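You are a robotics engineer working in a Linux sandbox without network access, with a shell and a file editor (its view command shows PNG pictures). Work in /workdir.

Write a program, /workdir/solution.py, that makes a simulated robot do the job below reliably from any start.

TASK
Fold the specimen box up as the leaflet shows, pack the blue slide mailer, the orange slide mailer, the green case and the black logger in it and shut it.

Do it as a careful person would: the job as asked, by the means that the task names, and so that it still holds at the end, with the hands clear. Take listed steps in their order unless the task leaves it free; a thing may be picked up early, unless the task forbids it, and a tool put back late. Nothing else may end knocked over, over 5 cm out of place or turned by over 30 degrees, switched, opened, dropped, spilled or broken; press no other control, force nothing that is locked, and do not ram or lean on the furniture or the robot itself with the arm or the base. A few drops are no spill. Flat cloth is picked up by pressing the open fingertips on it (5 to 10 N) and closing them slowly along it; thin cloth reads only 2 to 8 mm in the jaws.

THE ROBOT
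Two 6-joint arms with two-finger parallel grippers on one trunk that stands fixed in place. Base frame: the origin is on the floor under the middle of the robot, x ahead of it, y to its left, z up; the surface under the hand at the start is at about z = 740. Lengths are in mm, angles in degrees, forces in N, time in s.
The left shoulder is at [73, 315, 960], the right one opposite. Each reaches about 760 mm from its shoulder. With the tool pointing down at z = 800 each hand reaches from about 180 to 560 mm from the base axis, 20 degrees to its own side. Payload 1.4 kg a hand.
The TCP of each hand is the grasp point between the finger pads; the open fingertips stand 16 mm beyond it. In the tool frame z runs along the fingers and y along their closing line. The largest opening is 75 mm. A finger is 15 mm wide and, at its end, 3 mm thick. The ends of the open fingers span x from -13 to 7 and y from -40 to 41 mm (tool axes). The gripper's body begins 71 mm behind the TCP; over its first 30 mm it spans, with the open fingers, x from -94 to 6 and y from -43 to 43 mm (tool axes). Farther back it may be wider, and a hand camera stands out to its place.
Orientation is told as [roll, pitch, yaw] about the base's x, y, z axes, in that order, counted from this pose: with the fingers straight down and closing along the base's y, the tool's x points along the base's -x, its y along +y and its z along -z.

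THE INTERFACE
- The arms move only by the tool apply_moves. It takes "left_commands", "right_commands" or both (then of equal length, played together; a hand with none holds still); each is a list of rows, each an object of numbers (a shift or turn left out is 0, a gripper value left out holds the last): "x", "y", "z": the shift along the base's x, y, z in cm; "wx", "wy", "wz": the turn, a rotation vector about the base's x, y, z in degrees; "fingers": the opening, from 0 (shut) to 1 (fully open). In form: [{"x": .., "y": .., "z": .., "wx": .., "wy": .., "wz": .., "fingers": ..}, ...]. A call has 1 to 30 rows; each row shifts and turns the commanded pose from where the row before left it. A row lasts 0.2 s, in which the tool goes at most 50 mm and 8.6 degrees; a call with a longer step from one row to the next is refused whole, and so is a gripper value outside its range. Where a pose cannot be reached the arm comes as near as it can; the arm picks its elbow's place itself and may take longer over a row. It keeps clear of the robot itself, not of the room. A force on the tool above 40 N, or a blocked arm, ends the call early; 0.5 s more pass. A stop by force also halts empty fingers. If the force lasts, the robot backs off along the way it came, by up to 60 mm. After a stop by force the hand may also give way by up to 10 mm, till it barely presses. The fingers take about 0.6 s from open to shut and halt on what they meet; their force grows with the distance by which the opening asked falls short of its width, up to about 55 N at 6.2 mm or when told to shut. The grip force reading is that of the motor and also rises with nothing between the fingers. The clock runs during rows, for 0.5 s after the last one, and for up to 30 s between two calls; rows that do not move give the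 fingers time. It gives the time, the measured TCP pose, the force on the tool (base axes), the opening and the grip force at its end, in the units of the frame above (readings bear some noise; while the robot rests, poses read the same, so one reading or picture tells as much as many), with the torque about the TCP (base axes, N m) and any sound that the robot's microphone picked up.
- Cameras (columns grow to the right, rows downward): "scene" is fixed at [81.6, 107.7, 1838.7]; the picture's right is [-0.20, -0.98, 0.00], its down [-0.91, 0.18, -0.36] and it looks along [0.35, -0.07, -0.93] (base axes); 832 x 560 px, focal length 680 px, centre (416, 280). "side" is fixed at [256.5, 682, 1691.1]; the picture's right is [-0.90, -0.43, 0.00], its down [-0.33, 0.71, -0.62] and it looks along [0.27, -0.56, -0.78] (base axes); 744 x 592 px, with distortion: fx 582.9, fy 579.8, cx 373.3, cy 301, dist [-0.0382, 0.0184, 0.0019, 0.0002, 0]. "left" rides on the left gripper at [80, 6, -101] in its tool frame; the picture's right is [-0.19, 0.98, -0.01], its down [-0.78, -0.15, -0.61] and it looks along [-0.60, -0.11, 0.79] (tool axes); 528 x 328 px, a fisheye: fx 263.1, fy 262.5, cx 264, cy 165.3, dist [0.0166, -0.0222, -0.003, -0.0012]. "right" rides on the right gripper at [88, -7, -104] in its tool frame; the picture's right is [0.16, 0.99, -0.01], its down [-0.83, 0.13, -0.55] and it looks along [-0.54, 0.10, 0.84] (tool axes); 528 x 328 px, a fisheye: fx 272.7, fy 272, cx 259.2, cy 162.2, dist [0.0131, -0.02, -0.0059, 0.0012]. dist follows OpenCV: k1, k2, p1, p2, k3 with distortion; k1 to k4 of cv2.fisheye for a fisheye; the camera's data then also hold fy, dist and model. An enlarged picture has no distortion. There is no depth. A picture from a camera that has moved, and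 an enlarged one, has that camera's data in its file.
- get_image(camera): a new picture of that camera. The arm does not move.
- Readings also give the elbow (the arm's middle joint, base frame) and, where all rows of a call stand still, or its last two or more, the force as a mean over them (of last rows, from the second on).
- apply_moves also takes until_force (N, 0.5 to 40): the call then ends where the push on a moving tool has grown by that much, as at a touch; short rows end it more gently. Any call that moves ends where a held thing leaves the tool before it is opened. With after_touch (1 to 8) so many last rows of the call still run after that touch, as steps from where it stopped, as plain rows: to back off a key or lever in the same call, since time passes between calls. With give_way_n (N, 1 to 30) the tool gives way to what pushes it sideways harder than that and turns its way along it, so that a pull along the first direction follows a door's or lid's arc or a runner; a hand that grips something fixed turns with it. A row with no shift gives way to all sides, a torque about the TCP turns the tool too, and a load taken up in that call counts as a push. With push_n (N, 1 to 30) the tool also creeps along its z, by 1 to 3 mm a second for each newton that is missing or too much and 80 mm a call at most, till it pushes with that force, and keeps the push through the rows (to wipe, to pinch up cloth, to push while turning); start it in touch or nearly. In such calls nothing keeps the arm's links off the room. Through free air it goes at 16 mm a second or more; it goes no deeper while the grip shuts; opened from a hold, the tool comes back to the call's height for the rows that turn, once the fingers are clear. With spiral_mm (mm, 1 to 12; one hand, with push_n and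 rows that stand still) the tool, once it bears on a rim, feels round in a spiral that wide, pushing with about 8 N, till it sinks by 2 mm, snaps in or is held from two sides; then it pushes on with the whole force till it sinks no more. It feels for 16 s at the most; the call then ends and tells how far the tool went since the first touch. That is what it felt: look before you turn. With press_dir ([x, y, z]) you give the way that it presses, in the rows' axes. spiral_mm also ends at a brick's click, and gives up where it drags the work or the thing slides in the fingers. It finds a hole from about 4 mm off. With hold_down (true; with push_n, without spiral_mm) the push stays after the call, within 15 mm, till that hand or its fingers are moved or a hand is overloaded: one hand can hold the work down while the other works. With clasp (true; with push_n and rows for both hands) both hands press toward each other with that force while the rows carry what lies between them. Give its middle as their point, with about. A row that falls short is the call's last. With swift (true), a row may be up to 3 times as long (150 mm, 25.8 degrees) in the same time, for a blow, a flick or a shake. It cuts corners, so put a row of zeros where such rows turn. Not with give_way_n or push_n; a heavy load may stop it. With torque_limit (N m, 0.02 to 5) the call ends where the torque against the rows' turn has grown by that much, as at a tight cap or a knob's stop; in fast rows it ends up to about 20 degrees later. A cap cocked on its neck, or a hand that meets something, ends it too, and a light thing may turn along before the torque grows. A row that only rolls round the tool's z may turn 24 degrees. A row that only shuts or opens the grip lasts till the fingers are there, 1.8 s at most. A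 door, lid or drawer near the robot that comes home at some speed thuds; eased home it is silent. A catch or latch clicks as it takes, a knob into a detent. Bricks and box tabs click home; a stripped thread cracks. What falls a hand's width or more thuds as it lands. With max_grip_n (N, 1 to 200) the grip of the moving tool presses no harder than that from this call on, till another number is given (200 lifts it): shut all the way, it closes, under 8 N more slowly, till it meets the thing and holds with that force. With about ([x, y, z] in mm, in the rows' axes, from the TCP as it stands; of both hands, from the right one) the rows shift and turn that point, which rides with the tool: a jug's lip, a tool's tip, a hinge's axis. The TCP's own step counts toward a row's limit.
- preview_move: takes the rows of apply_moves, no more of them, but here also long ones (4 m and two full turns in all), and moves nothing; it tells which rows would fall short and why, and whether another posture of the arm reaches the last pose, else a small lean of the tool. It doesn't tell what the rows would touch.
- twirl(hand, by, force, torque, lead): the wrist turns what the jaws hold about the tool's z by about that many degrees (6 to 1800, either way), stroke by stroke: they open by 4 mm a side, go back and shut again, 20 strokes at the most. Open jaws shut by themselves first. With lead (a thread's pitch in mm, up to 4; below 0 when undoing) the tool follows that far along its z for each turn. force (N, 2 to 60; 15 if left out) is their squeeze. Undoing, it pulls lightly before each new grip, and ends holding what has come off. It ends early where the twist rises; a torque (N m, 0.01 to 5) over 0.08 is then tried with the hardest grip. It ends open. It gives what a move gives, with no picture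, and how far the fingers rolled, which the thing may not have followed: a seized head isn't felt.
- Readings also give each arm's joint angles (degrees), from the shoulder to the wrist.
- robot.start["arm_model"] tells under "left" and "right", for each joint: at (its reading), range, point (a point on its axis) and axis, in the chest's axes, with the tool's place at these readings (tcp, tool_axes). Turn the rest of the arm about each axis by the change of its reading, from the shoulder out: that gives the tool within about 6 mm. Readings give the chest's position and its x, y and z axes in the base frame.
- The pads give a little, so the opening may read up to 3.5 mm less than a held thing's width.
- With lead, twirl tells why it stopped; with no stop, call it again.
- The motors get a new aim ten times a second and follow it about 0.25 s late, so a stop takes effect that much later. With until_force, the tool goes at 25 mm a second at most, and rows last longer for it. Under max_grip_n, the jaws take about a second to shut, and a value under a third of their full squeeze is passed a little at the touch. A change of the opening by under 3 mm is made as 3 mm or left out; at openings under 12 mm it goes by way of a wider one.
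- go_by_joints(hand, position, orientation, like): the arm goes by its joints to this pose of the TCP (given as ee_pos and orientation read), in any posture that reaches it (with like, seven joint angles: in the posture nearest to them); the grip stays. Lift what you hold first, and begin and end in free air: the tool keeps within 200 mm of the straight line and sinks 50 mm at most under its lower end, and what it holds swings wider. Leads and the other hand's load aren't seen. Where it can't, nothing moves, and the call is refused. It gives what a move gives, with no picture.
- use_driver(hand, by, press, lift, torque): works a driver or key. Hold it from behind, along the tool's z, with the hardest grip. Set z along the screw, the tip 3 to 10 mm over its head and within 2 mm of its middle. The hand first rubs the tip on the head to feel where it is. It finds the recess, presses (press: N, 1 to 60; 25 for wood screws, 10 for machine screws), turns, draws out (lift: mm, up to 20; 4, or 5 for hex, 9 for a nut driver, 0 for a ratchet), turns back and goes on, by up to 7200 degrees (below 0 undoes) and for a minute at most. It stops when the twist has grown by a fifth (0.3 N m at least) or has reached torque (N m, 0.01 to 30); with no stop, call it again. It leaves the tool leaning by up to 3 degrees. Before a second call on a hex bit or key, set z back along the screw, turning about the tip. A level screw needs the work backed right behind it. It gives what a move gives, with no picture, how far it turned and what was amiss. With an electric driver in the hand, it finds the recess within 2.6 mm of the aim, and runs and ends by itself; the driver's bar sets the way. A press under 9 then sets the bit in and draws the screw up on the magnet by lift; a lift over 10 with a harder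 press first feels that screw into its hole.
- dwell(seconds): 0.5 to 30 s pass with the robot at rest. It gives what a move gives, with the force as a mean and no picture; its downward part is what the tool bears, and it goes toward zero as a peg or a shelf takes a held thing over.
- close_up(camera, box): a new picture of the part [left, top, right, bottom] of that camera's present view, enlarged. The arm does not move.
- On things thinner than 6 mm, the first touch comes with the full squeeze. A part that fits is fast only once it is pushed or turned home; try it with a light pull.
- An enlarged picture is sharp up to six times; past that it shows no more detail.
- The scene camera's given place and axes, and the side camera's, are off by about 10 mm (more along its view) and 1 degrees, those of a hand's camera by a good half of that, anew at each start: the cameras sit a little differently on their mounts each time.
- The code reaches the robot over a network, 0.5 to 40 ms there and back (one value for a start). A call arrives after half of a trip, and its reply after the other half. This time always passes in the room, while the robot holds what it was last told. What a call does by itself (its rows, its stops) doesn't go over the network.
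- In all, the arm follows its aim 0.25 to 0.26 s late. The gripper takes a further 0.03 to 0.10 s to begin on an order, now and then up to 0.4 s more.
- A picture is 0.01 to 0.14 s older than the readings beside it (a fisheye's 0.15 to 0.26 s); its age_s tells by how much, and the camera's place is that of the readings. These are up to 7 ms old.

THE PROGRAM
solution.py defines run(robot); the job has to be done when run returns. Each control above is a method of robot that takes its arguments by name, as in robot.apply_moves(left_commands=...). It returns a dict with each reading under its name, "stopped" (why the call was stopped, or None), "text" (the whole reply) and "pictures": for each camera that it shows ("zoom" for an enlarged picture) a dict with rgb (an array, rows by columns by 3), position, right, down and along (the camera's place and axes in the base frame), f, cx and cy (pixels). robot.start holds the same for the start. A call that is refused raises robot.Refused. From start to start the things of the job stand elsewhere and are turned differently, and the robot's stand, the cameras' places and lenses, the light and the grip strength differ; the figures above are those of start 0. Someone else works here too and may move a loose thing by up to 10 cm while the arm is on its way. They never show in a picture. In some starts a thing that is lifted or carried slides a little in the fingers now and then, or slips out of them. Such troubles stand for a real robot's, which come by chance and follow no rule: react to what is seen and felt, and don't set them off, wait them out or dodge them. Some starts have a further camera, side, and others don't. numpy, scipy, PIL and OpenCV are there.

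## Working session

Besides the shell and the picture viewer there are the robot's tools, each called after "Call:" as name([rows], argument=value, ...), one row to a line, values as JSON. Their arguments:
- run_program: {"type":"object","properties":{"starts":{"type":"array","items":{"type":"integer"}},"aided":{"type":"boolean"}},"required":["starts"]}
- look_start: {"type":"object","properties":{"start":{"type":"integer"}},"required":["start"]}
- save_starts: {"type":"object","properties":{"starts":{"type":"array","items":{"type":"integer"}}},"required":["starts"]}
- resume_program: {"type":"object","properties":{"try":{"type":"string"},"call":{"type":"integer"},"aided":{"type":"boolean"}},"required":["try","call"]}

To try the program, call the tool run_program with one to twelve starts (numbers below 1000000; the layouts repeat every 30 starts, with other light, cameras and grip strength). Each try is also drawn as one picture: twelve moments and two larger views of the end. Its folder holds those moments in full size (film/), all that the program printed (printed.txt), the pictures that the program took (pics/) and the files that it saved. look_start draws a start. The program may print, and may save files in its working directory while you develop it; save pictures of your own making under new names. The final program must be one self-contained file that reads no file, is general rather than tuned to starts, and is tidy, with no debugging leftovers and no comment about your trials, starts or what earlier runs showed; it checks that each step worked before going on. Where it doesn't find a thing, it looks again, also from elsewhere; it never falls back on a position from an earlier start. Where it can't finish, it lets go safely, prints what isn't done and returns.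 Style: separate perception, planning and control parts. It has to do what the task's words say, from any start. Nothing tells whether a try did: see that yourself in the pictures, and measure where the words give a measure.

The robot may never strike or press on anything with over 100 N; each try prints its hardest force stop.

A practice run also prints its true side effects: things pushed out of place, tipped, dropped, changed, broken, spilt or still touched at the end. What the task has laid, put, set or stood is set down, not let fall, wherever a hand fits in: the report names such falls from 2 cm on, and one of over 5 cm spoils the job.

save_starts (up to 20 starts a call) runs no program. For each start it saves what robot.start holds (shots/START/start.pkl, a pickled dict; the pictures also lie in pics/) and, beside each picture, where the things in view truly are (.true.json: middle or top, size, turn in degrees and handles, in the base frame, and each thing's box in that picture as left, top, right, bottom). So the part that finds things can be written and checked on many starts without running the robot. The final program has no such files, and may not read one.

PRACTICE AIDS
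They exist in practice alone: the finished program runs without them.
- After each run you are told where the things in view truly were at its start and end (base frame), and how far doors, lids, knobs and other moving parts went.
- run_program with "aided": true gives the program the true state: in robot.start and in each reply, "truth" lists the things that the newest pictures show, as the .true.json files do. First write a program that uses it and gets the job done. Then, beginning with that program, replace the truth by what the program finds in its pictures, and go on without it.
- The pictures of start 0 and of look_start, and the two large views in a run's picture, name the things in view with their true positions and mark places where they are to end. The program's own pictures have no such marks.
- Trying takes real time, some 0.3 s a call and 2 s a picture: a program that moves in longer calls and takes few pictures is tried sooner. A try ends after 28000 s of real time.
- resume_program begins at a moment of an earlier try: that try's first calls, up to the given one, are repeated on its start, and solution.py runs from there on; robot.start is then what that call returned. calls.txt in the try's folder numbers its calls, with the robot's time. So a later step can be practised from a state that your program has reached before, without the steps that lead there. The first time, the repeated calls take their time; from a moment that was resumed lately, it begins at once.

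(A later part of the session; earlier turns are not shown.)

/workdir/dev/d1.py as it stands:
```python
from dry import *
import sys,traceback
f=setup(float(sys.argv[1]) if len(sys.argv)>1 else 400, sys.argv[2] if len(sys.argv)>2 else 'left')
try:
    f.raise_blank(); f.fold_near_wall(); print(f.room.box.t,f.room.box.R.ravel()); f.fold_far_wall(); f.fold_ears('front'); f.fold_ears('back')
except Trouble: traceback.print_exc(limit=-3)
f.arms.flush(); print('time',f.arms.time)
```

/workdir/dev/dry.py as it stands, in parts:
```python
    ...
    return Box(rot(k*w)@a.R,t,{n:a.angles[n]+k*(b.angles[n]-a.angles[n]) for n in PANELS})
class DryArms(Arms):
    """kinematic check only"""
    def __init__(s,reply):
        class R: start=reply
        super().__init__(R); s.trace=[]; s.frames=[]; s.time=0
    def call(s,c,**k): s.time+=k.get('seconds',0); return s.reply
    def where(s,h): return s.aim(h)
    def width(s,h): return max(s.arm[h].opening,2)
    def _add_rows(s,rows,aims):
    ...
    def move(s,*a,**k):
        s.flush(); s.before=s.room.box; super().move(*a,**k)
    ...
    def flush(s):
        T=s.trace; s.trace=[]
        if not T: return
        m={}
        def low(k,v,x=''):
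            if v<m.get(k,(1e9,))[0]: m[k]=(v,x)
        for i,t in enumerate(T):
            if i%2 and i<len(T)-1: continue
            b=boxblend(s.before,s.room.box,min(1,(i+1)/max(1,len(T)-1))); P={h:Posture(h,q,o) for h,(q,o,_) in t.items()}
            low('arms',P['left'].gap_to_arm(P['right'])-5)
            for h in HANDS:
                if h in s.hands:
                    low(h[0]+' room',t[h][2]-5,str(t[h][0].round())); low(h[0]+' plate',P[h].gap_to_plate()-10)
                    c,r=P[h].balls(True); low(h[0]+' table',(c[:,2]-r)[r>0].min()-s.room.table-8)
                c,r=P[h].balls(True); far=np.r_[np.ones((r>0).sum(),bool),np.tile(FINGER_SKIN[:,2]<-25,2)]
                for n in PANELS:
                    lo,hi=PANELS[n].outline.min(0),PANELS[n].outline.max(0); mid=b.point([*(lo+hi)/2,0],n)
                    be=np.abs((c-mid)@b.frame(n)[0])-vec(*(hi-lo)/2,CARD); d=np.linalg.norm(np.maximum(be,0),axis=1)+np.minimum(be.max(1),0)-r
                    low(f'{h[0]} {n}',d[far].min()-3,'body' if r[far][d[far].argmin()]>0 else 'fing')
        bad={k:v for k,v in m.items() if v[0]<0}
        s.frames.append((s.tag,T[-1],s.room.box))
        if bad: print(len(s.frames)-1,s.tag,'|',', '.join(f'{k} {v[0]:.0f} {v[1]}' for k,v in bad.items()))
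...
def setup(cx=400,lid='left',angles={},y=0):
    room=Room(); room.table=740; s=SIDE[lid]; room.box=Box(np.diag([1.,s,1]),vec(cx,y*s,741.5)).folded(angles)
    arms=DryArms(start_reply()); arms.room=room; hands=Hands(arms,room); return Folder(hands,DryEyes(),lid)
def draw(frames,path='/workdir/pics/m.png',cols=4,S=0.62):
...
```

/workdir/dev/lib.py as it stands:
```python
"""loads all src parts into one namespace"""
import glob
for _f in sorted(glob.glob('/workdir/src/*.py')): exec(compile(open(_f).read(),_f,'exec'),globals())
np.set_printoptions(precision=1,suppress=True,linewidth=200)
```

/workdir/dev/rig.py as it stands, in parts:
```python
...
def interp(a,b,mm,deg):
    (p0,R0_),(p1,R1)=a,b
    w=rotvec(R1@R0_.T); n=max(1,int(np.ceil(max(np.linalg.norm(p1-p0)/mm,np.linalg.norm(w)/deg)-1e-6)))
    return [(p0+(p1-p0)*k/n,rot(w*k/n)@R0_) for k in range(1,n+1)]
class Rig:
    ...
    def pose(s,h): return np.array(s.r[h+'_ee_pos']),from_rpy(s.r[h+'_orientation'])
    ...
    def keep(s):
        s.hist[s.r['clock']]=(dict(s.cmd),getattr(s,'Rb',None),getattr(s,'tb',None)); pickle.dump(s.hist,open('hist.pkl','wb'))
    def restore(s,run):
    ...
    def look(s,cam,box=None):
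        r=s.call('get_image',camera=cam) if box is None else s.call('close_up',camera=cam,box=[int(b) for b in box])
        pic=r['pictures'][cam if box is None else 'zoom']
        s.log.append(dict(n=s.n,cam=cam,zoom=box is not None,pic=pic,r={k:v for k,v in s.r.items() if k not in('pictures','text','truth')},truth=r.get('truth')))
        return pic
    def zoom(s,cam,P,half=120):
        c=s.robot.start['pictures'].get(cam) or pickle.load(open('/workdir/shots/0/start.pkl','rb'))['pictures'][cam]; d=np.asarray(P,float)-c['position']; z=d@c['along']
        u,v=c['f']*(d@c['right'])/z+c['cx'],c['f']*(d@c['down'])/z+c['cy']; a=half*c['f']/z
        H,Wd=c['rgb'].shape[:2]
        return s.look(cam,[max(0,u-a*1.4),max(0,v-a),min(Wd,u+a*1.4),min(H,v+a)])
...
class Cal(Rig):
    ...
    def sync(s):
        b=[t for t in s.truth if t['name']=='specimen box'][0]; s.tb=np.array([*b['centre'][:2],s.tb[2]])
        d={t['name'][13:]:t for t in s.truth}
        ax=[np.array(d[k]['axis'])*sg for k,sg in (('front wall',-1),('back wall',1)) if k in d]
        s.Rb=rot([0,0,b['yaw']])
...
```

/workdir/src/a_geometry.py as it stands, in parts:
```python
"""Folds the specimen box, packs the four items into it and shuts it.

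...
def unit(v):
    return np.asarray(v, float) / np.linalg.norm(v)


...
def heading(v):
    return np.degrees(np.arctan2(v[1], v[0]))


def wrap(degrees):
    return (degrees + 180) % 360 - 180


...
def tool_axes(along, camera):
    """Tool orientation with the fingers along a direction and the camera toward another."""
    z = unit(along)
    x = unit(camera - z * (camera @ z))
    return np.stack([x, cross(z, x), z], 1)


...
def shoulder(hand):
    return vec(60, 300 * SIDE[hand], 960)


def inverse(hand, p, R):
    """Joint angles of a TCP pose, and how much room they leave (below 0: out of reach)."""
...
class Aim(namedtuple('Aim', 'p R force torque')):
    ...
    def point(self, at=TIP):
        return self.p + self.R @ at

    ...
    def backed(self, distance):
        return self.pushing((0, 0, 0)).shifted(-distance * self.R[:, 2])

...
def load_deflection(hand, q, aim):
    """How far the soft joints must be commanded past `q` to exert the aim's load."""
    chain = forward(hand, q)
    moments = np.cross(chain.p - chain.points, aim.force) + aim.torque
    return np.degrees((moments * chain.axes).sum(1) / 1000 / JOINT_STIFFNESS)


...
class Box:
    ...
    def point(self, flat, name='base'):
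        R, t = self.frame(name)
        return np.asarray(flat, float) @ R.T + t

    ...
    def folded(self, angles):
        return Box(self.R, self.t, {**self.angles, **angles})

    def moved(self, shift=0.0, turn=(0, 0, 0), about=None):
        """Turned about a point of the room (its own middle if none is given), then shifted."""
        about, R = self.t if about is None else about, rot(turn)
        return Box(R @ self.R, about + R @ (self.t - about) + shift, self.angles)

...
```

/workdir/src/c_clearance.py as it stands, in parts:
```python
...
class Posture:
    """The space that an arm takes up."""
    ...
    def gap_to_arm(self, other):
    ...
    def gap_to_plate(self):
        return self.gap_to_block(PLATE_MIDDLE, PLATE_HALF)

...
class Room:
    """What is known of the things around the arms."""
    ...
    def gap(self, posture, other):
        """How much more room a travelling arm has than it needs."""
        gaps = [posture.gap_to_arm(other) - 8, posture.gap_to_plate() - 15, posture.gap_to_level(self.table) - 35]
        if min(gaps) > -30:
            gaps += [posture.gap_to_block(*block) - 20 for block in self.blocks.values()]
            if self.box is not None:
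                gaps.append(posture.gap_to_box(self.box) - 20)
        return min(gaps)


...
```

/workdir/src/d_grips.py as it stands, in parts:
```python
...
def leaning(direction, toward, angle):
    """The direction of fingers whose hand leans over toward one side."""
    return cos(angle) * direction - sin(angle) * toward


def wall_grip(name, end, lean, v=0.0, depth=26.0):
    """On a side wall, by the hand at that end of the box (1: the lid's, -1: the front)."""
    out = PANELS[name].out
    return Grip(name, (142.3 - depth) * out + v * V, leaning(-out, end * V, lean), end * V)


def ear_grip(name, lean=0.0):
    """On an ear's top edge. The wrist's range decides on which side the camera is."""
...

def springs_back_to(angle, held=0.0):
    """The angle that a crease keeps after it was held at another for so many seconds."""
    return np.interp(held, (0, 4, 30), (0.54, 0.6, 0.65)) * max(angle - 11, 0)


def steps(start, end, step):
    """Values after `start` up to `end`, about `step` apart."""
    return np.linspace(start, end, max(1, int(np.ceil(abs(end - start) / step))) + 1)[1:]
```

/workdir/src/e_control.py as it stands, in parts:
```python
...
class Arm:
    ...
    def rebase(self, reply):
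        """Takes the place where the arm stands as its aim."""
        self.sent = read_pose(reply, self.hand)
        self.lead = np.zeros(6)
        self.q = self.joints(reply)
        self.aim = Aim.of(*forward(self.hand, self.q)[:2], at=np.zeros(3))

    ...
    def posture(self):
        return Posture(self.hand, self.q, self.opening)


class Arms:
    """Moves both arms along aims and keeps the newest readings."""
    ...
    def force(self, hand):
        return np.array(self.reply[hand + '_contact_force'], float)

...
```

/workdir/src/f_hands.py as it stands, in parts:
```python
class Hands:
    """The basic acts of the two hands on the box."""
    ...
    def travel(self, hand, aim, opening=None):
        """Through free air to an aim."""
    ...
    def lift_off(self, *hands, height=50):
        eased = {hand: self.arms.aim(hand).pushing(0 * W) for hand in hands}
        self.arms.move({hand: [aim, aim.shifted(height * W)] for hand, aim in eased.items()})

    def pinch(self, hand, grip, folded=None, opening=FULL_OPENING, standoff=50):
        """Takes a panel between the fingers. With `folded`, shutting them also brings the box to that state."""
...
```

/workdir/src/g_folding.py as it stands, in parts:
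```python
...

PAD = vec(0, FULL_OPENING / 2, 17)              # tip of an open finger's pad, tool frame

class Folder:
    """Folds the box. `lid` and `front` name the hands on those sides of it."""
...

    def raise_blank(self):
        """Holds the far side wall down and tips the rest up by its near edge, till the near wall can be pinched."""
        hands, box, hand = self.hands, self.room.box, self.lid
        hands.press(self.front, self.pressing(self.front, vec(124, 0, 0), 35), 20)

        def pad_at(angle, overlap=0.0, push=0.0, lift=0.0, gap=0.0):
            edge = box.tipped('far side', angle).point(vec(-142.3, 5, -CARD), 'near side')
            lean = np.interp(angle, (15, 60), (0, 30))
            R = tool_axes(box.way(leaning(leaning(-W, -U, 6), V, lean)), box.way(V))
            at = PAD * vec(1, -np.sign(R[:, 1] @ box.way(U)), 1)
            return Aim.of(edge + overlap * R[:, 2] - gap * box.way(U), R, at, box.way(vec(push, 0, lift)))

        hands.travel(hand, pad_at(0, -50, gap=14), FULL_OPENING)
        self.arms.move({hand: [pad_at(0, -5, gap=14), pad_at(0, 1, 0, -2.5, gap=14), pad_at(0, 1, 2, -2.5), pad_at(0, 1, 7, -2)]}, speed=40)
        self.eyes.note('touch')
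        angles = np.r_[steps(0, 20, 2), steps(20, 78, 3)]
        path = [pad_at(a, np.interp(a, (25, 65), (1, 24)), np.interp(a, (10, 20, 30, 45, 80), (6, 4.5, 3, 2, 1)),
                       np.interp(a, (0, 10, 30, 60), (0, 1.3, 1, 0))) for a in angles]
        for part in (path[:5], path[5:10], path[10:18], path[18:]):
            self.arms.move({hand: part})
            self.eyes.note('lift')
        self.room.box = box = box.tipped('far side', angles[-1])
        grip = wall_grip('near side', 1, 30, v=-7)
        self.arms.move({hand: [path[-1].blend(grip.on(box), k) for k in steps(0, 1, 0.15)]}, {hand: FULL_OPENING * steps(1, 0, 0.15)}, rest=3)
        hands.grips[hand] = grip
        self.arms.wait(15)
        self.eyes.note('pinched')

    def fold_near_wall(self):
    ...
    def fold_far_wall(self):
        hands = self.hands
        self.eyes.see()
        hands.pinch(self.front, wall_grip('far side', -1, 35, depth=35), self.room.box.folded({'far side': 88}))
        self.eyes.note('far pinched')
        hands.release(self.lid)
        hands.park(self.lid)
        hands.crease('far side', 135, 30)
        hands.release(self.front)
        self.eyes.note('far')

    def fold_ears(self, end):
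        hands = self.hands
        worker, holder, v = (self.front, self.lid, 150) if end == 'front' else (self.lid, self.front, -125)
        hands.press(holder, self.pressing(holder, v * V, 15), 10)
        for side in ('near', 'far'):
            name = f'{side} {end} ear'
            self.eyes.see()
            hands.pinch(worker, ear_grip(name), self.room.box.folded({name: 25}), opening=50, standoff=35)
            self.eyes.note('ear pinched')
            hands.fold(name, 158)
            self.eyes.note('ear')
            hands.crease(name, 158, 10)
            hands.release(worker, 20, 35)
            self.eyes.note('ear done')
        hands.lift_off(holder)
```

```bash
cd /workdir/dev && cat > d2.py <<'EOF'
from dry import *
for cx,y in ((400,0),(380,0),(400,-40),(420,-40)):
  for side in (80,88):
    for lean in (-10,0,15):
        b=Box(np.eye(3),vec(cx,y,741.5)).folded({'far side':side,'near side':80})
        out=[]
        for n in ('far front ear','near front ear'):
            g=ear_grip(n,lean)
            r=[inverse('right',*g.on(b.folded({n:a})).backed(k)[:2])[1] for a,k in ((25,35),(25,0),(60,0),(90,0),(90,35),(125,0),(158,0))]
            out.append(np.round(r))
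        print(cx,y,side,lean,*out)
EOF
python3 d2.py
```

```text
400 0 80 -10 [-22. -15. -19. -17. -25.  -9.   2.] [14. 15. 51. 55. 56. 58. 58.]
400 0 80 0 [-9. -2. -2. -2. -9. -2. -2.] [22. 22. 56. 55. 49. 52. 53.]
400 0 80 15 [21. 24. 32. 29. 26. 14. -7.] [33. 32. 50. 37. 31. 30. 31.]
400 0 88 -10 [-9.  2. -7. -6. -9.  8. 20.] [14. 15. 51. 55. 56. 58. 58.]
400 0 88 0 [14. 18. 18. 18. 14. 18. 18.] [22. 22. 56. 55. 49. 52. 53.]
400 0 88 15 [40. 43. 51. 47. 44. 32. 13.] [33. 32. 50. 37. 31. 30. 31.]
380 0 80 -10 [-14. -11. -13. -12. -16.  -8.  12.] [11. 13. 47. 52. 53. 55. 55.]
380 0 80 0 [1. 9. 9. 9. 1. 9. 9.] [19. 20. 52. 57. 50. 54. 54.]
380 0 80 15 [28. 33. 41. 37. 32. 23.  3.] [32. 30. 52. 40. 33. 32. 32.]
380 0 88 -10 [ 2. 10.  6.  9. -1. 17. 26.] [11. 13. 47. 52. 53. 55. 55.]
380 0 88 0 [22. 27. 27. 27. 22. 27. 22.] [19. 20. 52. 57. 50. 54. 54.]
380 0 88 15 [43. 49. 55. 51. 46. 38. 16.] [32. 30. 52. 40. 33. 32. 32.]
400 -40 80 -10 [-14. -11. -13. -12. -18. -10.   8.] [20. 22. 45. 49. 49. 51. 50.]
400 -40 80 0 [-1.  8.  8.  8. -1.  8.  8.] [29. 30. 51. 58. 51. 56. 57.]
400 -40 80 15 [25. 30. 39. 37. 32. 24.  5.] [41. 40. 50. 40. 33. 34. 37.]
400 -40 88 -10 [ 3. 11.  6.  7. -4. 15. 27.] [20. 22. 45. 49. 49. 51. 50.]
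400 -40 88 0 [21. 26. 26. 26. 21. 26. 26.] [29. 30. 51. 58. 51. 56. 57.]
400 -40 88 15 [41. 47. 54. 52. 47. 40. 21.] [41. 40. 50. 40. 33. 34. 37.]
420 -40 80 -10 [-22. -15. -21. -20. -27. -12.  -5.] [23. 25. 49. 53. 53. 55. 54.]
420 -40 80 0 [-9. -5. -5. -5. -9. -5. -5.] [31. 31. 55. 57. 50. 55. 56.]
420 -40 80 15 [17. 20. 30. 28. 26. 15. -7.] [42. 41. 48. 37. 31. 32. 35.]
420 -40 88 -10 [ -8.   2.  -7.  -6. -10.   6.  17.] [23. 25. 49. 53. 53. 55. 54.]
420 -40 88 0 [13. 17. 17. 17. 13. 17. 17.] [31. 31. 55. 57. 50. 55. 56.]
420 -40 88 15 [38. 40. 50. 48. 44. 34. 15.] [42. 41. 48. 37. 31. 32. 35.]
```

```bash
cd /workdir && python3 - <<'EOF'
import re
p='src/g_folding.py'; s=open(p).read()
s=s.replace("wall_grip('far side', -1, 35, depth=35)","wall_grip('far side', -1, 28, depth=35)")
s=s.replace("hands.pinch(worker, ear_grip(name), self.room.box.folded({name: 25}), opening=50, standoff=35)","hands.pinch(worker, ear_grip(name, 8), self.room.box.folded({name: 25, side + ' side': 86}), opening=55, standoff=35)")
s=s.replace('''    def raise_blank(self):''','''    def drag(self, goal):
        """Both hands press on the flat blank and slide it toward a pose."""
        hands, box = self.hands, self.room.box
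        spots = {self.front: vec(10, -110, CARD), self.lid: vec(10, 200, CARD)}
        for hand, spot in spots.items():
            hands.travel(hand, touching(hand, box.point(spot) + 45 * W), 0)
        self.arms.move({hand: [touching(hand, box.point(spot) + 6 * W), touching(hand, box.point(spot), -8 * W)]
                        for hand, spot in spots.items()}, speed=60)
        turn, shift = wrap(heading(goal.R[:, 0]) - heading(box.R[:, 0])), goal.t - box.t
        paths = {}
        for hand, spot in spots.items():
            points = np.array([box.moved(k * shift, k * turn * W).point(spot) for k in np.linspace(0, 1, 9)])
            paths[hand] = [touching(hand, b, 3 * unit(b - a) - 8 * W) for a, b in zip(points, points[1:])]
        self.arms.move(paths, speed=60, rest=2)
        hands.lift_off(*HANDS)
        self.room.box = goal

    def raise_blank(self):''')
open(p,'w').write(s)
p='src/d_grips.py'; s=open(p).read()
s=s.replace('''def springs_back_to''','''def touching(hand, point, force=(0, 0, 0)):
    """Shut fingertips on a point, the hand leaning toward its shoulder as far as the reach needs."""
    inward = (shoulder(hand) - point) * vec(1, 1, 0)
    lean = np.interp(np.linalg.norm(inward), (380, 700), (8, 52))
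    return Aim.of(point, tool_axes(leaning(-W, unit(inward), lean), inward), TIP + 6 * U, force)


def springs_back_to''')
open(p,'w').write(s)
EOF
cat > dev/harness.py <<'EOF'
"""practice harness: truth as eyes, state keeping for resume, compact log"""
from lib import *
import pickle, sys, glob, traceback
TRUE={'front':'front wall','ridge':'wall top','inner':'inner wall','back':'back wall','lid':'lid','flap':'lid flap'}
def truename(n,mirror):
    if n in TRUE: return TRUE[n]
    s,r=n.split(' ',1); return ('right' if (s=='far')!=mirror else 'left')+' '+{'wing':'lid wing'}.get(r,r)
SHORT=lambda n:''.join(w[0] for w in n.split()) if ' ' in n else n
class Spy:
    """counts calls, keeps truth"""
    def __init__(s,robot,n=0): s.r=robot; s.start=robot.start; s.n=n; s.truth=robot.start.get('truth'); s.Refused=robot.Refused; s.pics=0
    def __getattr__(s,name):
        def f(**k):
            r=getattr(s.r,name)(**k); s.n+=1
            if r.get('truth'): s.truth=r['truth']
            if r.get('pictures'): s.pics+=1
            snd=[l for l in r['text'].split('\n') if 'sound' in l.lower() or 'hear' in l.lower()]
            if snd: print(f'   [{s.n}]',snd)
            return r
        return f
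class TruthEyes:
    def __init__(s,spy,arms,room,cams): s.spy,s.arms,s.room,s.cams=spy,arms,room,cams; s.shots=('side',)
    def things(s): return {t['name'].replace('specimen box ',''):t for t in s.spy.truth}
    def angles(s):
        T=s.things(); m=np.linalg.det(s.room.box.R)<0
        return {n:T[truename(n,m)]['now'] for n in PANELS if n!='base' and truename(n,m) in T}
    def see(s):
        T=s.things(); b=s.room.box; t=T['specimen box']; d=np.linalg.det(b.R)
        if t['tilt']<4:
            R=rot(t['yaw']*W)@np.diag([np.sign(d),1,1]); b=Box(R,vec(*t['centre'][:2],s.room.table+1.5),b.angles)
        s.room.box=b.folded(s.angles())
    def snap(s,P=None,half=150,cams=None):
        for cam in cams or s.shots:
            c=s.cams[cam]; d=(s.room.box.t+30*W if P is None else P)-c['position']; z=d@c['along']
            u,v=c['f']*(d@c['right'])/z+c['cx'],c['f']*(d@c['down'])/z+c['cy']; a=half*c['f']/z; H,Wd=c['rgb'].shape[:2]
            s.spy.close_up(camera=cam,box=[int(x) for x in(max(0,u-a*1.4),max(0,v-a),min(Wd,u+a*1.4),min(H,v+a))])
    def note(s,tag,P=None,half=170,snap=True):
        if snap: s.snap(P,half)
        t=s.things().get('specimen box',{}); o=f"[{s.spy.n}|{s.arms.reply['clock']:.0f}s|p{s.spy.pics}] {tag}: box{t.get('centre')} y{t.get('yaw')} t{t.get('tilt')} "
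        o+=' '.join(f'{SHORT(n)}={a:.0f}' for n,a in s.angles().items())
        for h in HANDS:
            a=s.arms.aim(h)
            if a.p[2]<1000 and abs(a.p[1])<380 : o+=f" |{h[0]} e{(s.arms.where(h).point()-a.point()).round()} F{s.arms.force(h).round()} g{s.arms.width(h)}"
        print(o.replace('.0,',',').replace('.0]',']').replace('. ',' ').replace('.]',']').replace('  ',' ').replace('  ',' '))
OFFS={'right':np.array([0.59,-0.29,0.81,-1.11,2.07,2.]),'left':np.array([1.09,-2.57,4.51,-5.41,1.02,1.15])}
def begin(robot,resume=None):
    sys.stdout=open('out.txt','w',buffering=1)
    spy=Spy(robot); arms=Arms(spy); room=Room(); hands=Hands(arms,room)
    eyes=TruthEyes(spy,arms,room,pickle.load(open('/workdir/shots/0/start.pkl','rb'))['pictures']); f=Folder(hands,eyes,'left'); f.hist={}
    if resume:
        H=pickle.load(open(glob.glob(f'/workdir/runs/{resume}_*/hist.pkl')[0],'rb')); f.hist={k:v for k,v in H.items() if k<=robot.start['clock']+0.3}
        st=pickle.loads(f.hist[max(f.hist)]); spy.n=st['n']; room.__dict__.update(st['room']); hands.grips=st['grips']
        for h in HANDS: arms.arm[h].__dict__.update(st[h])
    else:
        for h in HANDS: arms.arm[h].offsets=OFFS[h]; arms.arm[h].rebase(robot.start)
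        room.table=739.7; room.box=Box(rot(-6.85*W),vec(473,-13,741.2))
    def mark(tag):
        f.hist[arms.reply['clock']]=pickle.dumps(dict(n=spy.n,room=room.__dict__,grips=hands.grips,**{h:arms.arm[h].__dict__ for h in HANDS}))
        pickle.dump(f.hist,open('hist.pkl','wb')); print(f'== {tag}: call {spy.n}')
    f.mark=mark; return f
def do(f,*steps):
    try:
        for s in steps:
            f.mark('before '+s); eval(s,globals(),{'f':f})
        f.mark('end')
    except Exception: traceback.print_exc(limit=-4,file=sys.stdout); f.eyes.note('failed')
def canon(f,cx=400,y=0,n=3):
    goal=Box(np.eye(3),vec(cx,y,f.room.table+1.5))
    for i in range(n):
        b=f.room.box
        if np.linalg.norm(b.t-goal.t)<10 and abs(heading(b.R[:,0]))<3: break
        f.drag(goal); f.eyes.see(); f.eyes.note('dragged',snap=False)
EOF
cat > solution.py <<'EOF'
import sys; sys.path.insert(0,'/workdir/dev')
from harness import *
def run(robot):
    f=begin(robot)
    do(f,'canon(f)','f.raise_blank()','f.fold_near_wall()','f.fold_far_wall()',"f.fold_ears('front')","f.fold_ears('back')")
EOF
cat > dev/o <<'EOF'
#!/bin/bash
cat $(ls -d /workdir/runs/${1:-}* | tail -1)/out.txt | sed 's/  */ /g; s/\[ /[/g; s/-0\b/0/g'
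EOF
cd dev; python3 d1.py
```

```text
7 raise_blank:56 | r base -2 body
8 raise_blank:60 | r base -2 body
[400.    0.  741.5] [ 1.  0.  0.  0.  1.  0. -0.  0.  1.]
17 pinch:44<fold_far_wall:87 | r far side -4 fing
18 release:65<fold_far_wall:89 | r far side -4 fing
19 release:66<fold_far_wall:89 | r far side -4 fing
20 travel:17<park:21<fold_far_wall:90 | r far side -4 fing
21 carry:49<fold:55<crease:59 | r far side -4 fing
22 carry:49<fold:55<crease:61 | r far side -4 fing
24 release:66<fold_far_wall:92 | r room -0 [ 26.  68.  35.  72.  61. -61.]
49 carry:49<fold:55<fold_ears:104 | arms -19 
50 carry:49<fold:55<crease:59 | arms -17 
51 carry:49<fold:55<crease:61 | arms -18 
57 carry:49<fold:55<fold_ears:104 | arms -5 
58 carry:49<fold:55<crease:59 | arms -5 
59 carry:49<fold:55<crease:61 | arms -6 
time 275.79999999999694
```

```bash
cd /workdir && sed -i "s/(self.front, self.lid, 150) if end == 'front' else (self.lid, self.front, -125)/(self.front, self.lid, 200) if end == 'front' else (self.lid, self.front, -165)/; s/self.pressing(holder, v \* V, 15), 10/self.pressing(holder, v * V, 25), 10/" src/g_folding.py && cd dev && python3 d1.py | tail -n 4
```

```text
21 carry:49<fold:55<crease:59 | r far side -4 fing
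22 carry:49<fold:55<crease:61 | r far side -4 fing
24 release:66<fold_far_wall:92 | r room -0 [ 26.  68.  35.  72.  61. -61.]
time 277.19999999999686
```

Call:
run_program(starts=[0], aided=true)

```text
start 0: the program ran to its end; ended at 31 s after 14 calls; force stops 0; side effects: referral right side is still touched; picture: runs/020_start0/film.png
truly, at the start (base frame, mm): specimen box middle [473.0, -13.0, 741.0], turned -7.0 degrees; blue slide mailer middle [622.0, -324.0, 748.0], turned -24.0 degrees; specimen box inside top [473.0, -11.0, 743.0], turned -7.0 degrees; orange slide mailer middle [668.0, 454.0, 748.0], turned -146.0 degrees; green case middle [535.0, 404.0, 749.0], turned 144.0 degrees; black logger middle [449.0, 414.0, 748.0], turned -19.0 degrees; specimen box inner wall middle [453.0, -176.0, 741.0], turned to -0.0 degrees (shut 90.0, open 0.0); specimen box wall top middle [456.0, -148.0, 741.0], turned to -0.0 degrees (shut 90.0, open 0.0); specimen box left front ear middle [344.0, -105.0, 741.0], turned to -0.0 degrees (shut 90.0, open 0.0); specimen box front wall middle [460.0, -119.0, 741.0], turned to -0.0 degrees (shut 90.0, open 0.0); specimen box right front ear middle [576.0, -133.0, 741.0], turned to -0.0 degrees (shut 90.0, open 0.0)
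truly, at the end (base frame, mm): specimen box middle [405.0, 0.0, 741.0], turned -2.0 degrees; blue slide mailer middle [622.0, -324.0, 748.0], turned -24.0 degrees; specimen box inside top [405.0, 1.0, 743.0], turned -2.0 degrees; orange slide mailer middle [668.0, 454.0, 748.0], turned -146.0 degrees; green case middle [535.0, 404.0, 749.0], turned 144.0 degrees; black logger middle [449.0, 414.0, 748.0], turned -19.0 degrees; specimen box right side middle [522.0, -4.0, 741.0], turned to -0.0 degrees (shut 90.0, open 0.0); specimen box left side middle [288.0, 4.0, 741.0], turned to 0.0 degrees (shut 90.0, open 0.0); specimen box right front ear middle [518.0, -112.0, 741.0], turned to 0.0 degrees (shut 90.0, open 0.0); specimen box left back ear middle [292.0, 111.0, 741.0], turned to 0.0 degrees (shut 90.0, open 0.0); specimen box right back ear middle [525.0, 102.0, 741.0], turned to 0.0 degrees (shut 90.0, open 0.0); specimen box left front ear middle [284.0, -103.0, 741.0], turned to 0.0 degrees (shut 90.0, open 0.0); specimen box back wall middle [409.0, 107.0, 741.0], turned to -0.0 degrees (shut 90.0, open 0.0); specimen box front wall middle [401.0, -107.0, 741.0], turned to 0.0 degrees (shut 90.0, open 0.0); specimen box wall top middle [400.0, -136.0, 741.0], turned to 0.1 degrees (shut 90.0, open 0.0); specimen box inner wall middle [399.0, -165.0, 741.0], turned to 0.0 degrees (shut 90.0, open 0.0)
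truly, parts that move: specimen box inner wall turns from 90 (shut) to 0 (open) degrees: -0 at the start, -0 to -0 on the way, 0 at the end; specimen box wall top turns from 90 (shut) to 0 (open) degrees: -0 at the start, -0 to 0.1 on the way, 0.1 at the end; specimen box left front ear turns from 90 (shut) to 0 (open) degrees: -0 at the start, -0 to -0 on the way, 0 at the end; specimen box front wall turns from 90 (shut) to 0 (open) degrees: -0 at the start, -0 to -0 on the way, 0 at the end; specimen box right front ear turns from 90 (shut) to 0 (open) degrees: -0 at the start, -0 to -0 on the way, 0 at the end; specimen box right side turns from 90 (shut) to 0 (open) degrees: 0 at the start, 0 to 0 on the way, -0 at the end; specimen box left side turns from 90 (shut) to 0 (open) degrees: 0 at the start, 0 to 0 on the way, 0 at the end; specimen box back wall turns from 90 (shut) to 0 (open) degrees: -0 at the start, -0 to -0 on the way, -0 at the end
```

```bash
cd /workdir && dev/o
```

```text
== before canon(f): call 0
[5|14s|p0] dragged: box[417, -1, 741] y-3.0 t0 front=0 ridge=0 inner=0 back=0 lid=0 flap=0 ffe=0 fw=0 nfe=0 nw=0 |l e[0 -2 -1] F[0 0 0] g0.0 |r e[-1 3 -1] F[0 -1 -2] g0.0
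[10|23s|p0] dragged: box[405, 0, 741] y-2.0 t0 front=0 ridge=0 inner=0 back=0 lid=0 flap=0 ffe=0 fw=0 nfe=0 nw=0 |l e[-1 -2 0] F[1 -1 -1] g0.0 |r e[-1 2 0] F[0 0 0] g0.0
== before f.raise_blank(): call 10
Traceback (most recent call last):
 File "/workdir/src/g_folding.py", line 49, in raise_blank
 hands.travel(hand, pad_at(0, -50, gap=14), FULL_OPENING)
 ~~~~~~~~~~~~^^^^^^^^^^^^^^^^^^^^^^^^^^^^^^^^^^^^^^^^^^^^
 File "/workdir/src/f_hands.py", line 17, in travel
 self.arms.move({hand: aims}, {hand: opening}, speed=220, turning=45)
 ~~~~~~~~~~~~~~^^^^^^^^^^^^^^^^^^^^^^^^^^^^^^^^^^^^^^^^^^^^^^^^^^^^^^
 File "/workdir/src/e_control.py", line 99, in move
 self._send(rows, options)
 ~~~~~~~~~~^^^^^^^^^^^^^^^
 File "/workdir/src/e_control.py", line 126, in _send
 raise Trouble('a move ended early: ' + (reply['stopped'] or 'out of reach'))
lib.Trouble: a move ended early: out of reach
[14|31s|p1] failed: box[405, 0, 741] y-2.0 t0 front=0 ridge=0 inner=0 back=0 fs=0 ffe=0 fbe=0 ns=0 nfe=0 nbe=0 |l e[0 0 0] F[-1 0 0] g75.0 |r e[-6 -7 -4] F[2 0 21] g0.0
```

```bash
cd /workdir && tail -n 5 runs/020_start0/calls.txt; cat runs/020_start0/printed.txt | tail -n 5; python3 - <<'EOF'
import re
p='dev/harness.py'; s=open(p).read()
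s=s.replace("""if 'sound' in l.lower() or 'hear' in l.lower()]""","""if 'sound' in l.lower() or 'hear' in l.lower() or 'out of reach' in l]""")
open(p,'w').write(s)
EOF
cat > dev/d2.py <<'EOF'
from dry import *
from harness import OFFS
f=setup(405)
for h in HANDS: f.arms.arm[h].offsets=OFFS[h]
f.arms.arm['left'].q=inverse('left',*touching('left',vec(420,200,795))[:2])[0]; f.arms.arm['left'].aim=touching('left',vec(420,200,795))
tr=[]; old=f.arms._add_rows
def add(rows,aims):
    old(rows,aims)
    P={h:Posture(h,a.q-a.offsets+load_deflection(h,a.q,a.aim),a.opening) for h,a in f.arms.arm.items()}; T={h:a.posture() for h,a in f.arms.arm.items()}
    if 'left' in aims: print(f.arms.arm['left'].aim.point().round(),f.arms.arm['left'].q.round(),round(P['left'].gap_to_plate()),round(T['left'].gap_to_plate()),round(P['left'].gap_to_arm(P['right'])))
f.arms._add_rows=add
f.raise_blank()
EOF
cd dev; python3 d2.py | awk 'NR%2==0' | head -n 20
```

```text
10 22.6 s apply_moves
11 25.4 s apply_moves
12 28.3 s apply_moves
13 30.9 s apply_moves
14 30.9 s close_up
[408. 157. 795.] [23. 34. 99. 40. 91. -6.] 135 126 109
[386. 118. 794.] [ 31.  34.  99.  41.  92. -11.] 128 119 80
[360.  81. 794.] [ 39.  35.  99.  41.  93. -17.] 121 111 44
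[331.  48. 794.] [ 47.  35.  99.  42.  94. -22.] 103 98 14
[298.  19. 794.] [ 55.  35.  99.  43.  95. -28.] 68 62 15
[282.   5. 786.] [ 59.  36.  99.  42.  95. -31.] 51 45 7
[283.   5. 771.] [ 59.  38. 100.  39.  95. -31.] 52 46 15
[285.   5. 756.] [ 59.  40. 100.  37.  95. -31.] 54 48 25
[286.   5. 743.] [ 59.  42. 101.  34.  95. -32.] 54 49 38
[300.   5. 743.] [ 57.  43.  98.  35.  95. -33.] 78 63 34
[300.   5. 743.] [ 57.  43.  98.  35.  95. -33.] 102 63 18
[301.   5. 759.] [ 57.  41.  97.  38.  95. -33.] 99 64 9
[302.   5. 775.] [ 57.  39.  96.  41.  95. -33.] 100 65 0
[305.   5. 792.] [ 56.  38.  95.  44.  95. -34.] 101 68 -8
[309.   5. 807.] [ 56.  36.  93.  47.  95. -34.] 102 72 -15
[314.   5. 823.] [ 54.  33.  94.  47.  93. -36.] 104 77 -13
[323.   5. 844.] [ 52.  29.  94.  47.  90. -38.] 112 87 1
[334.   4. 862.] [ 50.  27.  94.  47.  87. -40.] 124 103 20
[348.   3. 878.] [ 47.  25.  92.  47.  84. -43.] 141 121 18
[363.   1. 894.] [ 45.  25.  90.  47.  81. -45.] 158 140 22
```

```bash
cd /workdir && python3 - <<'EOF'
p='src/g_folding.py'; s=open(p).read()
s=s.replace("lean = np.interp(angle, (15, 60), (0, 30))","lean = np.interp(angle, (5, 40), (20, 30))")
s=s.replace("PAD = vec(0, FULL_OPENING / 2, 17)              # tip of an open finger's pad, tool frame","PAD = vec(6, FULL_OPENING / 2, 17)              # corner of an open finger's pad, tool frame")
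open(p,'w').write(s)
p='dev/dry.py'; s=open(p).read()
s=s.replace("P['left'].gap_to_arm(P['right'])-5","P['left'].gap_to_arm(P['right'])-25").replace("P[h].gap_to_plate()-10","P[h].gap_to_plate()-25")
s=s.replace("bad={k:v for k,v in m.items() if v[0]<0}","bad={k:v for k,v in m.items() if v[0]<0 and not(v[1]=='fing' and v[0]<-3.5 and any(k[2:]==g.panel for g in s.grips.values()))}")
s=s.replace("hands=Hands(arms,room); return","hands=Hands(arms,room); arms.grips=hands.grips; return")
open(p,'w').write(s)
p='src/c_clearance.py'; s=open(p).read()
s=s.replace("posture.gap_to_arm(other) - 8, posture.gap_to_plate() - 15","posture.gap_to_arm(other) - 28, posture.gap_to_plate() - 28")
open(p,'w').write(s)
EOF
cd dev; python3 d2.py | awk 'NR%3==0' | head -n 14; python3 d1.py
```

```text
[394. 134. 794.] [ 27.  30. 106.  33.  88. -11.] 124 116 102
[352.  77. 793.] [ 38.  26. 113.  26.  86. -22.] 112 103 83
[300.  30. 793.] [ 49.  21. 121.  20.  83. -34.] 69 62 65
[282.  11. 779.] [ 53.  23. 123.  15.  83. -37.] 53 46 66
[285.   4. 758.] [ 53.  28. 122.  11.  83. -37.] 55 48 65
[293.  -1. 745.] [ 53.  31. 120.   9.  83. -37.] 67 56 62
[300.  -1. 745.] [ 52.  32. 119.  10.  82. -38.] 107 63 42
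[301.  -1. 770.] [ 52.  28. 118.  15.  82. -38.] 105 64 38
[305.  -1. 794.] [ 50.  24. 117.  18.  81. -39.] 107 68 42
[311.  -1. 818.] [ 49.  21. 116.  22.  79. -40.] 109 74 44
[323.  -1. 847.] [ 47.  18. 112.  26.  77. -42.] 116 87 38
[341.  -3. 874.] [ 44.  17. 107.  31.  74. -44.] 134 111 36
[363.  -6. 897.] [ 42.  19. 100.  36.  72. -46.] 159 140 38
[390.  -8. 917.] [ 39.  23.  90.  43.  71. -48.] 188 172 44
7 raise_blank:56 | arms -21 , r base -2 body
8 raise_blank:60 | arms -19 , r base -2 body
9 carry:49<fold_near_wall:69 | arms -4 
[400.    0.  741.5] [ 1.  0.  0.  0.  1.  0. -0.  0.  1.]
22 carry:49<fold:55<crease:61 | r far side -4 fing
24 release:66<fold_far_wall:92 | r room -0 [ 26.  68.  35.  72.  61. -61.]
time 276.9999999999969
```

```bash
cd /workdir && sed -i "s/lean = np.interp(angle, (5, 40), (20, 30))/lean = np.interp(angle, (5, 40, 70), (20, 30, 38))/; s/steps(20, 78, 3)/steps(20, 74, 3)/; s/wall_grip('near side', 1, 30, v=-7)/wall_grip('near side', 1, 38, v=-8)/" src/g_folding.py && cd dev && python3 d1.py
```

```text
7 raise_blank:56 | arms -18 
8 raise_blank:60 | arms -18 , l near side -1 fing, l near back ear -5 body
9 carry:49<fold_near_wall:69 | l near side -1 fing, l near back ear -5 body
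10 lift_off:30<fold_near_wall:70 | l near side -1 fing, l near back ear -5 body
11 travel:17<park:21<fold_near_wall:71 | l near side -1 fing, l near back ear -5 body
12 carry:49<fold_near_wall:74 | l near side -1 fing, l near back ear -5 body
13 carry:49<fold:55<crease:59 | l near side -1 fing, l near back ear -5 body
[400.    0.  741.5] [1. 0. 0. 0. 1. 0. 0. 0. 1.]
14 carry:49<fold:55<crease:61 | l near side -1 fing, l near back ear -5 body
15 travel:17<pinch:42<fold_far_wall:87 | l near side -1 fing, l near back ear -5 body
16 pinch:43<fold_far_wall:87 | l near side -1 fing, l near back ear -5 body
17 pinch:44<fold_far_wall:87 | l near side -1 fing, l near back ear -5 body
18 release:65<fold_far_wall:89 | l near back ear -5 body
22 carry:49<fold:55<crease:61 | r far side -4 fing
24 release:66<fold_far_wall:92 | r room -0 [ 26.  68.  35.  72.  61. -61.]
time 276.5999999999969
```

```bash
cd /workdir && sed -i "s/lean = np.interp(angle, (5, 40, 70), (20, 30, 38))/lean = np.interp(angle, (5, 40), (20, 30))/; s/wall_grip('near side', 1, 38, v=-8)/wall_grip('near side', 1, 30, v=-7)/" src/g_folding.py && python3 - <<'EOF'
p='/workdir/dev/dry.py'; s=open(p).read()
s=s.replace("low('arms',P['left'].gap_to_arm(P['right'])-25)","g=P['left'].gap_to_arm(P['right'])-25; low('arms',g,pair(P) if g<0 else '')")
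s=s.replace("class DryArms","""CN=['upper','elbow','fore','cuff','j5','j5b','cyl','body','body','stalk','cam']+['fing','fing','crank']*2
def pair(P):
    k=np.linspace(0,1,9)[:,None]; A,B=[p.ends[:,None,0]+(p.ends[:,None,1]-p.ends[:,None,0])*k for p in (P['left'],P['right'])]
    d=np.linalg.norm(A[:,None,:,None]-B[None,:,None,:],axis=-1).min((2,3))-CAPSULE_RADIUS[:,None]-CAPSULE_RADIUS
    i,j=np.unravel_index(d.argmin(),d.shape); return CN[i]+'/'+CN[j]
class DryArms""")
open(p,'w').write(s)
EOF
cd dev; echo "draw([f.arms.frames[int(i)] for i in sys.argv[3:]]) if len(sys.argv)>3 else 0" >> d1.py; python3 d1.py 400 left 3 7 17 30 | head -n 3
```

```text
7 raise_blank:56 | arms -22 fing/cuff
8 raise_blank:60 | arms -21 fing/cuff
[400.    0.  741.5] [1. 0. 0. 0. 1. 0. 0. 0. 1.]
```

View /workdir/pics/m.png

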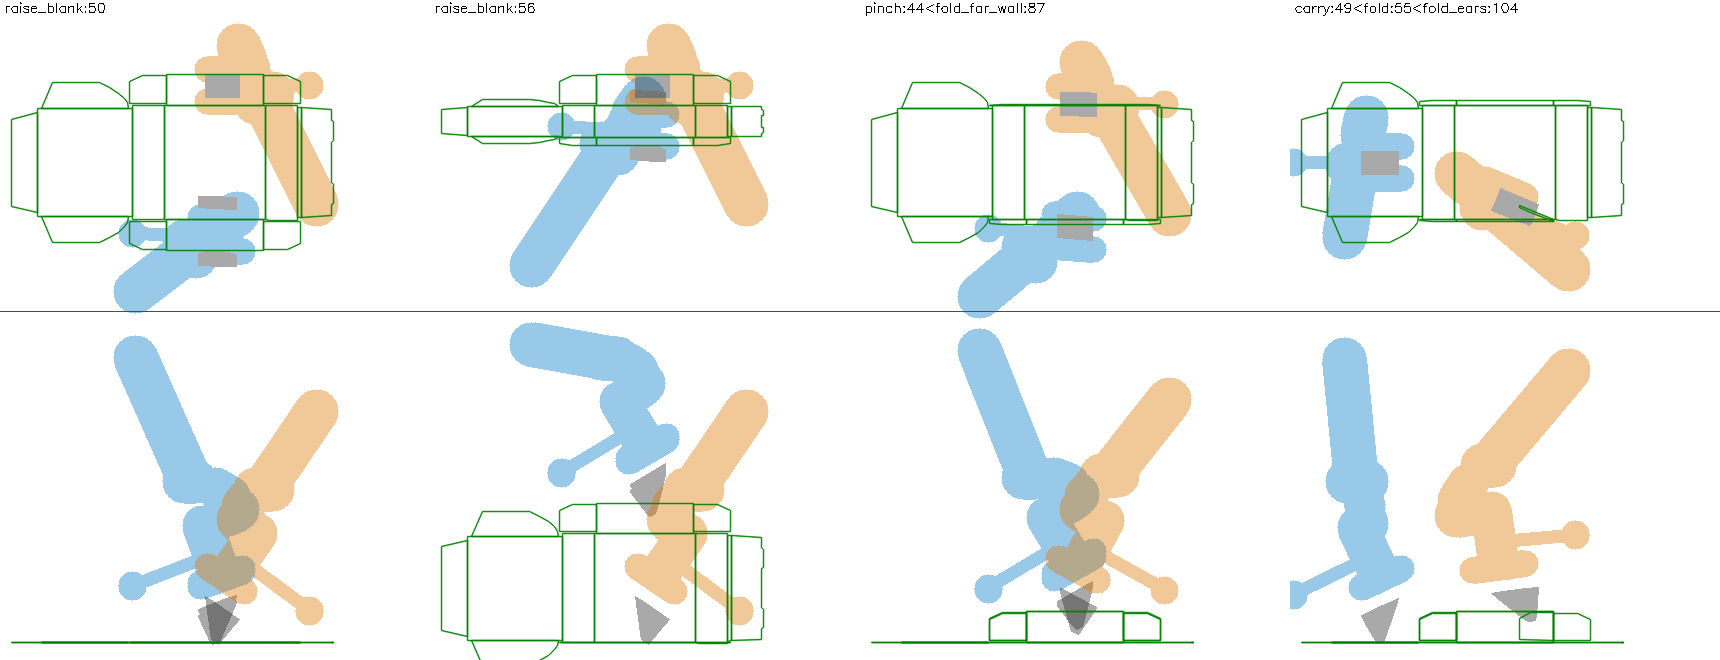

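```bash
cd /workdir && python3 - <<'EOF'
p='src/g_folding.py'; s=open(p).read()
s=s.replace("at = PAD * vec(1, -np.sign(R[:, 1] @ box.way(U)), 1)","at = TIP + vec(6, -np.sign(R[:, 1] @ box.way(U)) * opening_at(angle) / 2, 0)")
s=s.replace("""        def pad_at(""","""        def opening_at(angle):
            return np.interp(angle, (25, 55), (FULL_OPENING, 30))

        def pad_at(""")
s=s.replace("""        for part in (path[:5], path[5:10], path[10:18], path[18:]):
            self.arms.move({hand: part})""","""        for part in (slice(0, 5), slice(5, 10), slice(10, 18), slice(18, 99)):
            self.arms.move({hand: path[part]}, {hand: opening_at(angles[part])})""")
s=s.replace("steps(0, 1, 0.15)]}, {hand: FULL_OPENING * steps(1, 0, 0.15)}","steps(0, 1, 0.25)]}, {hand: 30 * steps(1, 0, 0.25)}")
s=s.replace("PAD = vec(6, FULL_OPENING / 2, 17)              # corner of an open finger's pad, tool frame\n","")
open(p,'w').write(s)
EOF
sed -i 's/begin(robot)/begin(robot,"020")/; s/.canon(f).,//' solution.py; cd dev; python3 d1.py | head -n 3
```

```text
7 raise_blank:58 | arms -11 crank/fore
8 raise_blank:62 | arms -9 crank/fore
[400.    0.  741.5] [1. 0. 0. 0. 1. 0. 0. 0. 1.]
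```

Call:
resume_program(try="020_start0", call=10, aided=true)

```text
start 0: the program ran to its end; ended at 279 s after 84 calls; force stops 0; side effects: referral inner is still touched; referral right back ear is still touched; picture: runs/021_start0/film.png
truly, at the start (base frame, mm): specimen box middle [473.0, -13.0, 741.0], turned -7.0 degrees; blue slide mailer middle [622.0, -324.0, 748.0], turned -24.0 degrees; specimen box inside top [473.0, -11.0, 743.0], turned -7.0 degrees; orange slide mailer middle [668.0, 454.0, 748.0], turned -146.0 degrees; green case middle [535.0, 404.0, 749.0], turned 144.0 degrees; black logger middle [449.0, 414.0, 748.0], turned -19.0 degrees; specimen box inner wall middle [453.0, -176.0, 741.0], turned to -0.0 degrees (shut 90.0, open 0.0); specimen box wall top middle [456.0, -148.0, 741.0], turned to -0.0 degrees (shut 90.0, open 0.0); specimen box left front ear middle [344.0, -105.0, 741.0], turned to -0.0 degrees (shut 90.0, open 0.0); specimen box front wall middle [460.0, -119.0, 741.0], turned to -0.0 degrees (shut 90.0, open 0.0); specimen box right front ear middle [576.0, -133.0, 741.0], turned to -0.0 degrees (shut 90.0, open 0.0)
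truly, at the end (base frame, mm): specimen box middle [424.0, -13.0, 742.0], turned -5.0 degrees; blue slide mailer middle [622.0, -324.0, 748.0], turned -24.0 degrees; specimen box inside top [424.0, -11.0, 744.0], turned -5.0 degrees; orange slide mailer middle [668.0, 454.0, 748.0], turned -146.0 degrees; green case middle [535.0, 404.0, 749.0], turned 144.0 degrees; black logger middle [449.0, 414.0, 748.0], turned -19.0 degrees; specimen box inner wall middle [411.0, -177.0, 741.0], turned to -0.0 degrees (shut 90.0, open 0.0); specimen box right back ear middle [514.0, 84.0, 770.0], turned to 25.8 degrees (shut 90.0, open 0.0); specimen box wall top middle [413.0, -149.0, 741.0], turned to 0.0 degrees (shut 90.0, open 0.0); specimen box front wall middle [416.0, -120.0, 741.0], turned to 0.5 degrees (shut 90.0, open 0.0); specimen box back wall middle [433.0, 94.0, 743.0], turned to -0.9 degrees (shut 90.0, open 0.0); specimen box right lid wing middle [548.0, 190.0, 742.0], turned to 1.3 degrees (shut 90.0, open 0.0); specimen box left front ear middle [351.0, -86.0, 772.0], turned to 89.4 degrees (shut 90.0, open 0.0); specimen box lid middle [441.0, 196.0, 742.0], turned to -0.0 degrees (shut 90.0, open 0.0); specimen box right front ear middle [482.0, -96.0, 769.0], turned to 90.6 degrees (shut 90.0, open 0.0); specimen box right side middle [518.0, -21.0, 768.0], turned to 85.3 degrees (shut 90.0, open 0.0)
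truly, parts that move: specimen box inner wall turns from 90 (shut) to 0 (open) degrees: -0 at the start, -0 to 1.4 on the way, -0 at the end; specimen box wall top turns from 90 (shut) to 0 (open) degrees: -0 at the start, -0.1 to 0.6 on the way, 0 at the end; specimen box left front ear turns from 90 (shut) to 0 (open) degrees: -0 at the start, -0.4 to 157.4 on the way, 89.4 at the end; specimen box front wall turns from 90 (shut) to 0 (open) degrees: -0 at the start, -2.7 to 2.2 on the way, 0.5 at the end; specimen box right front ear turns from 90 (shut) to 0 (open) degrees: -0 at the start, -2.1 to 158.2 on the way, 90.6 at the end; specimen box right side turns from 90 (shut) to 0 (open) degrees: 0 at the start, 0 to 136 on the way, 85.3 at the end; specimen box left side turns from 90 (shut) to 0 (open) degrees: 0 at the start, -2.1 to 133.2 on the way, 79.6 at the end; specimen box back wall turns from 90 (shut) to 0 (open) degrees: -0 at the start, -6.4 to 19.7 on the way, -0.9 at the end
```

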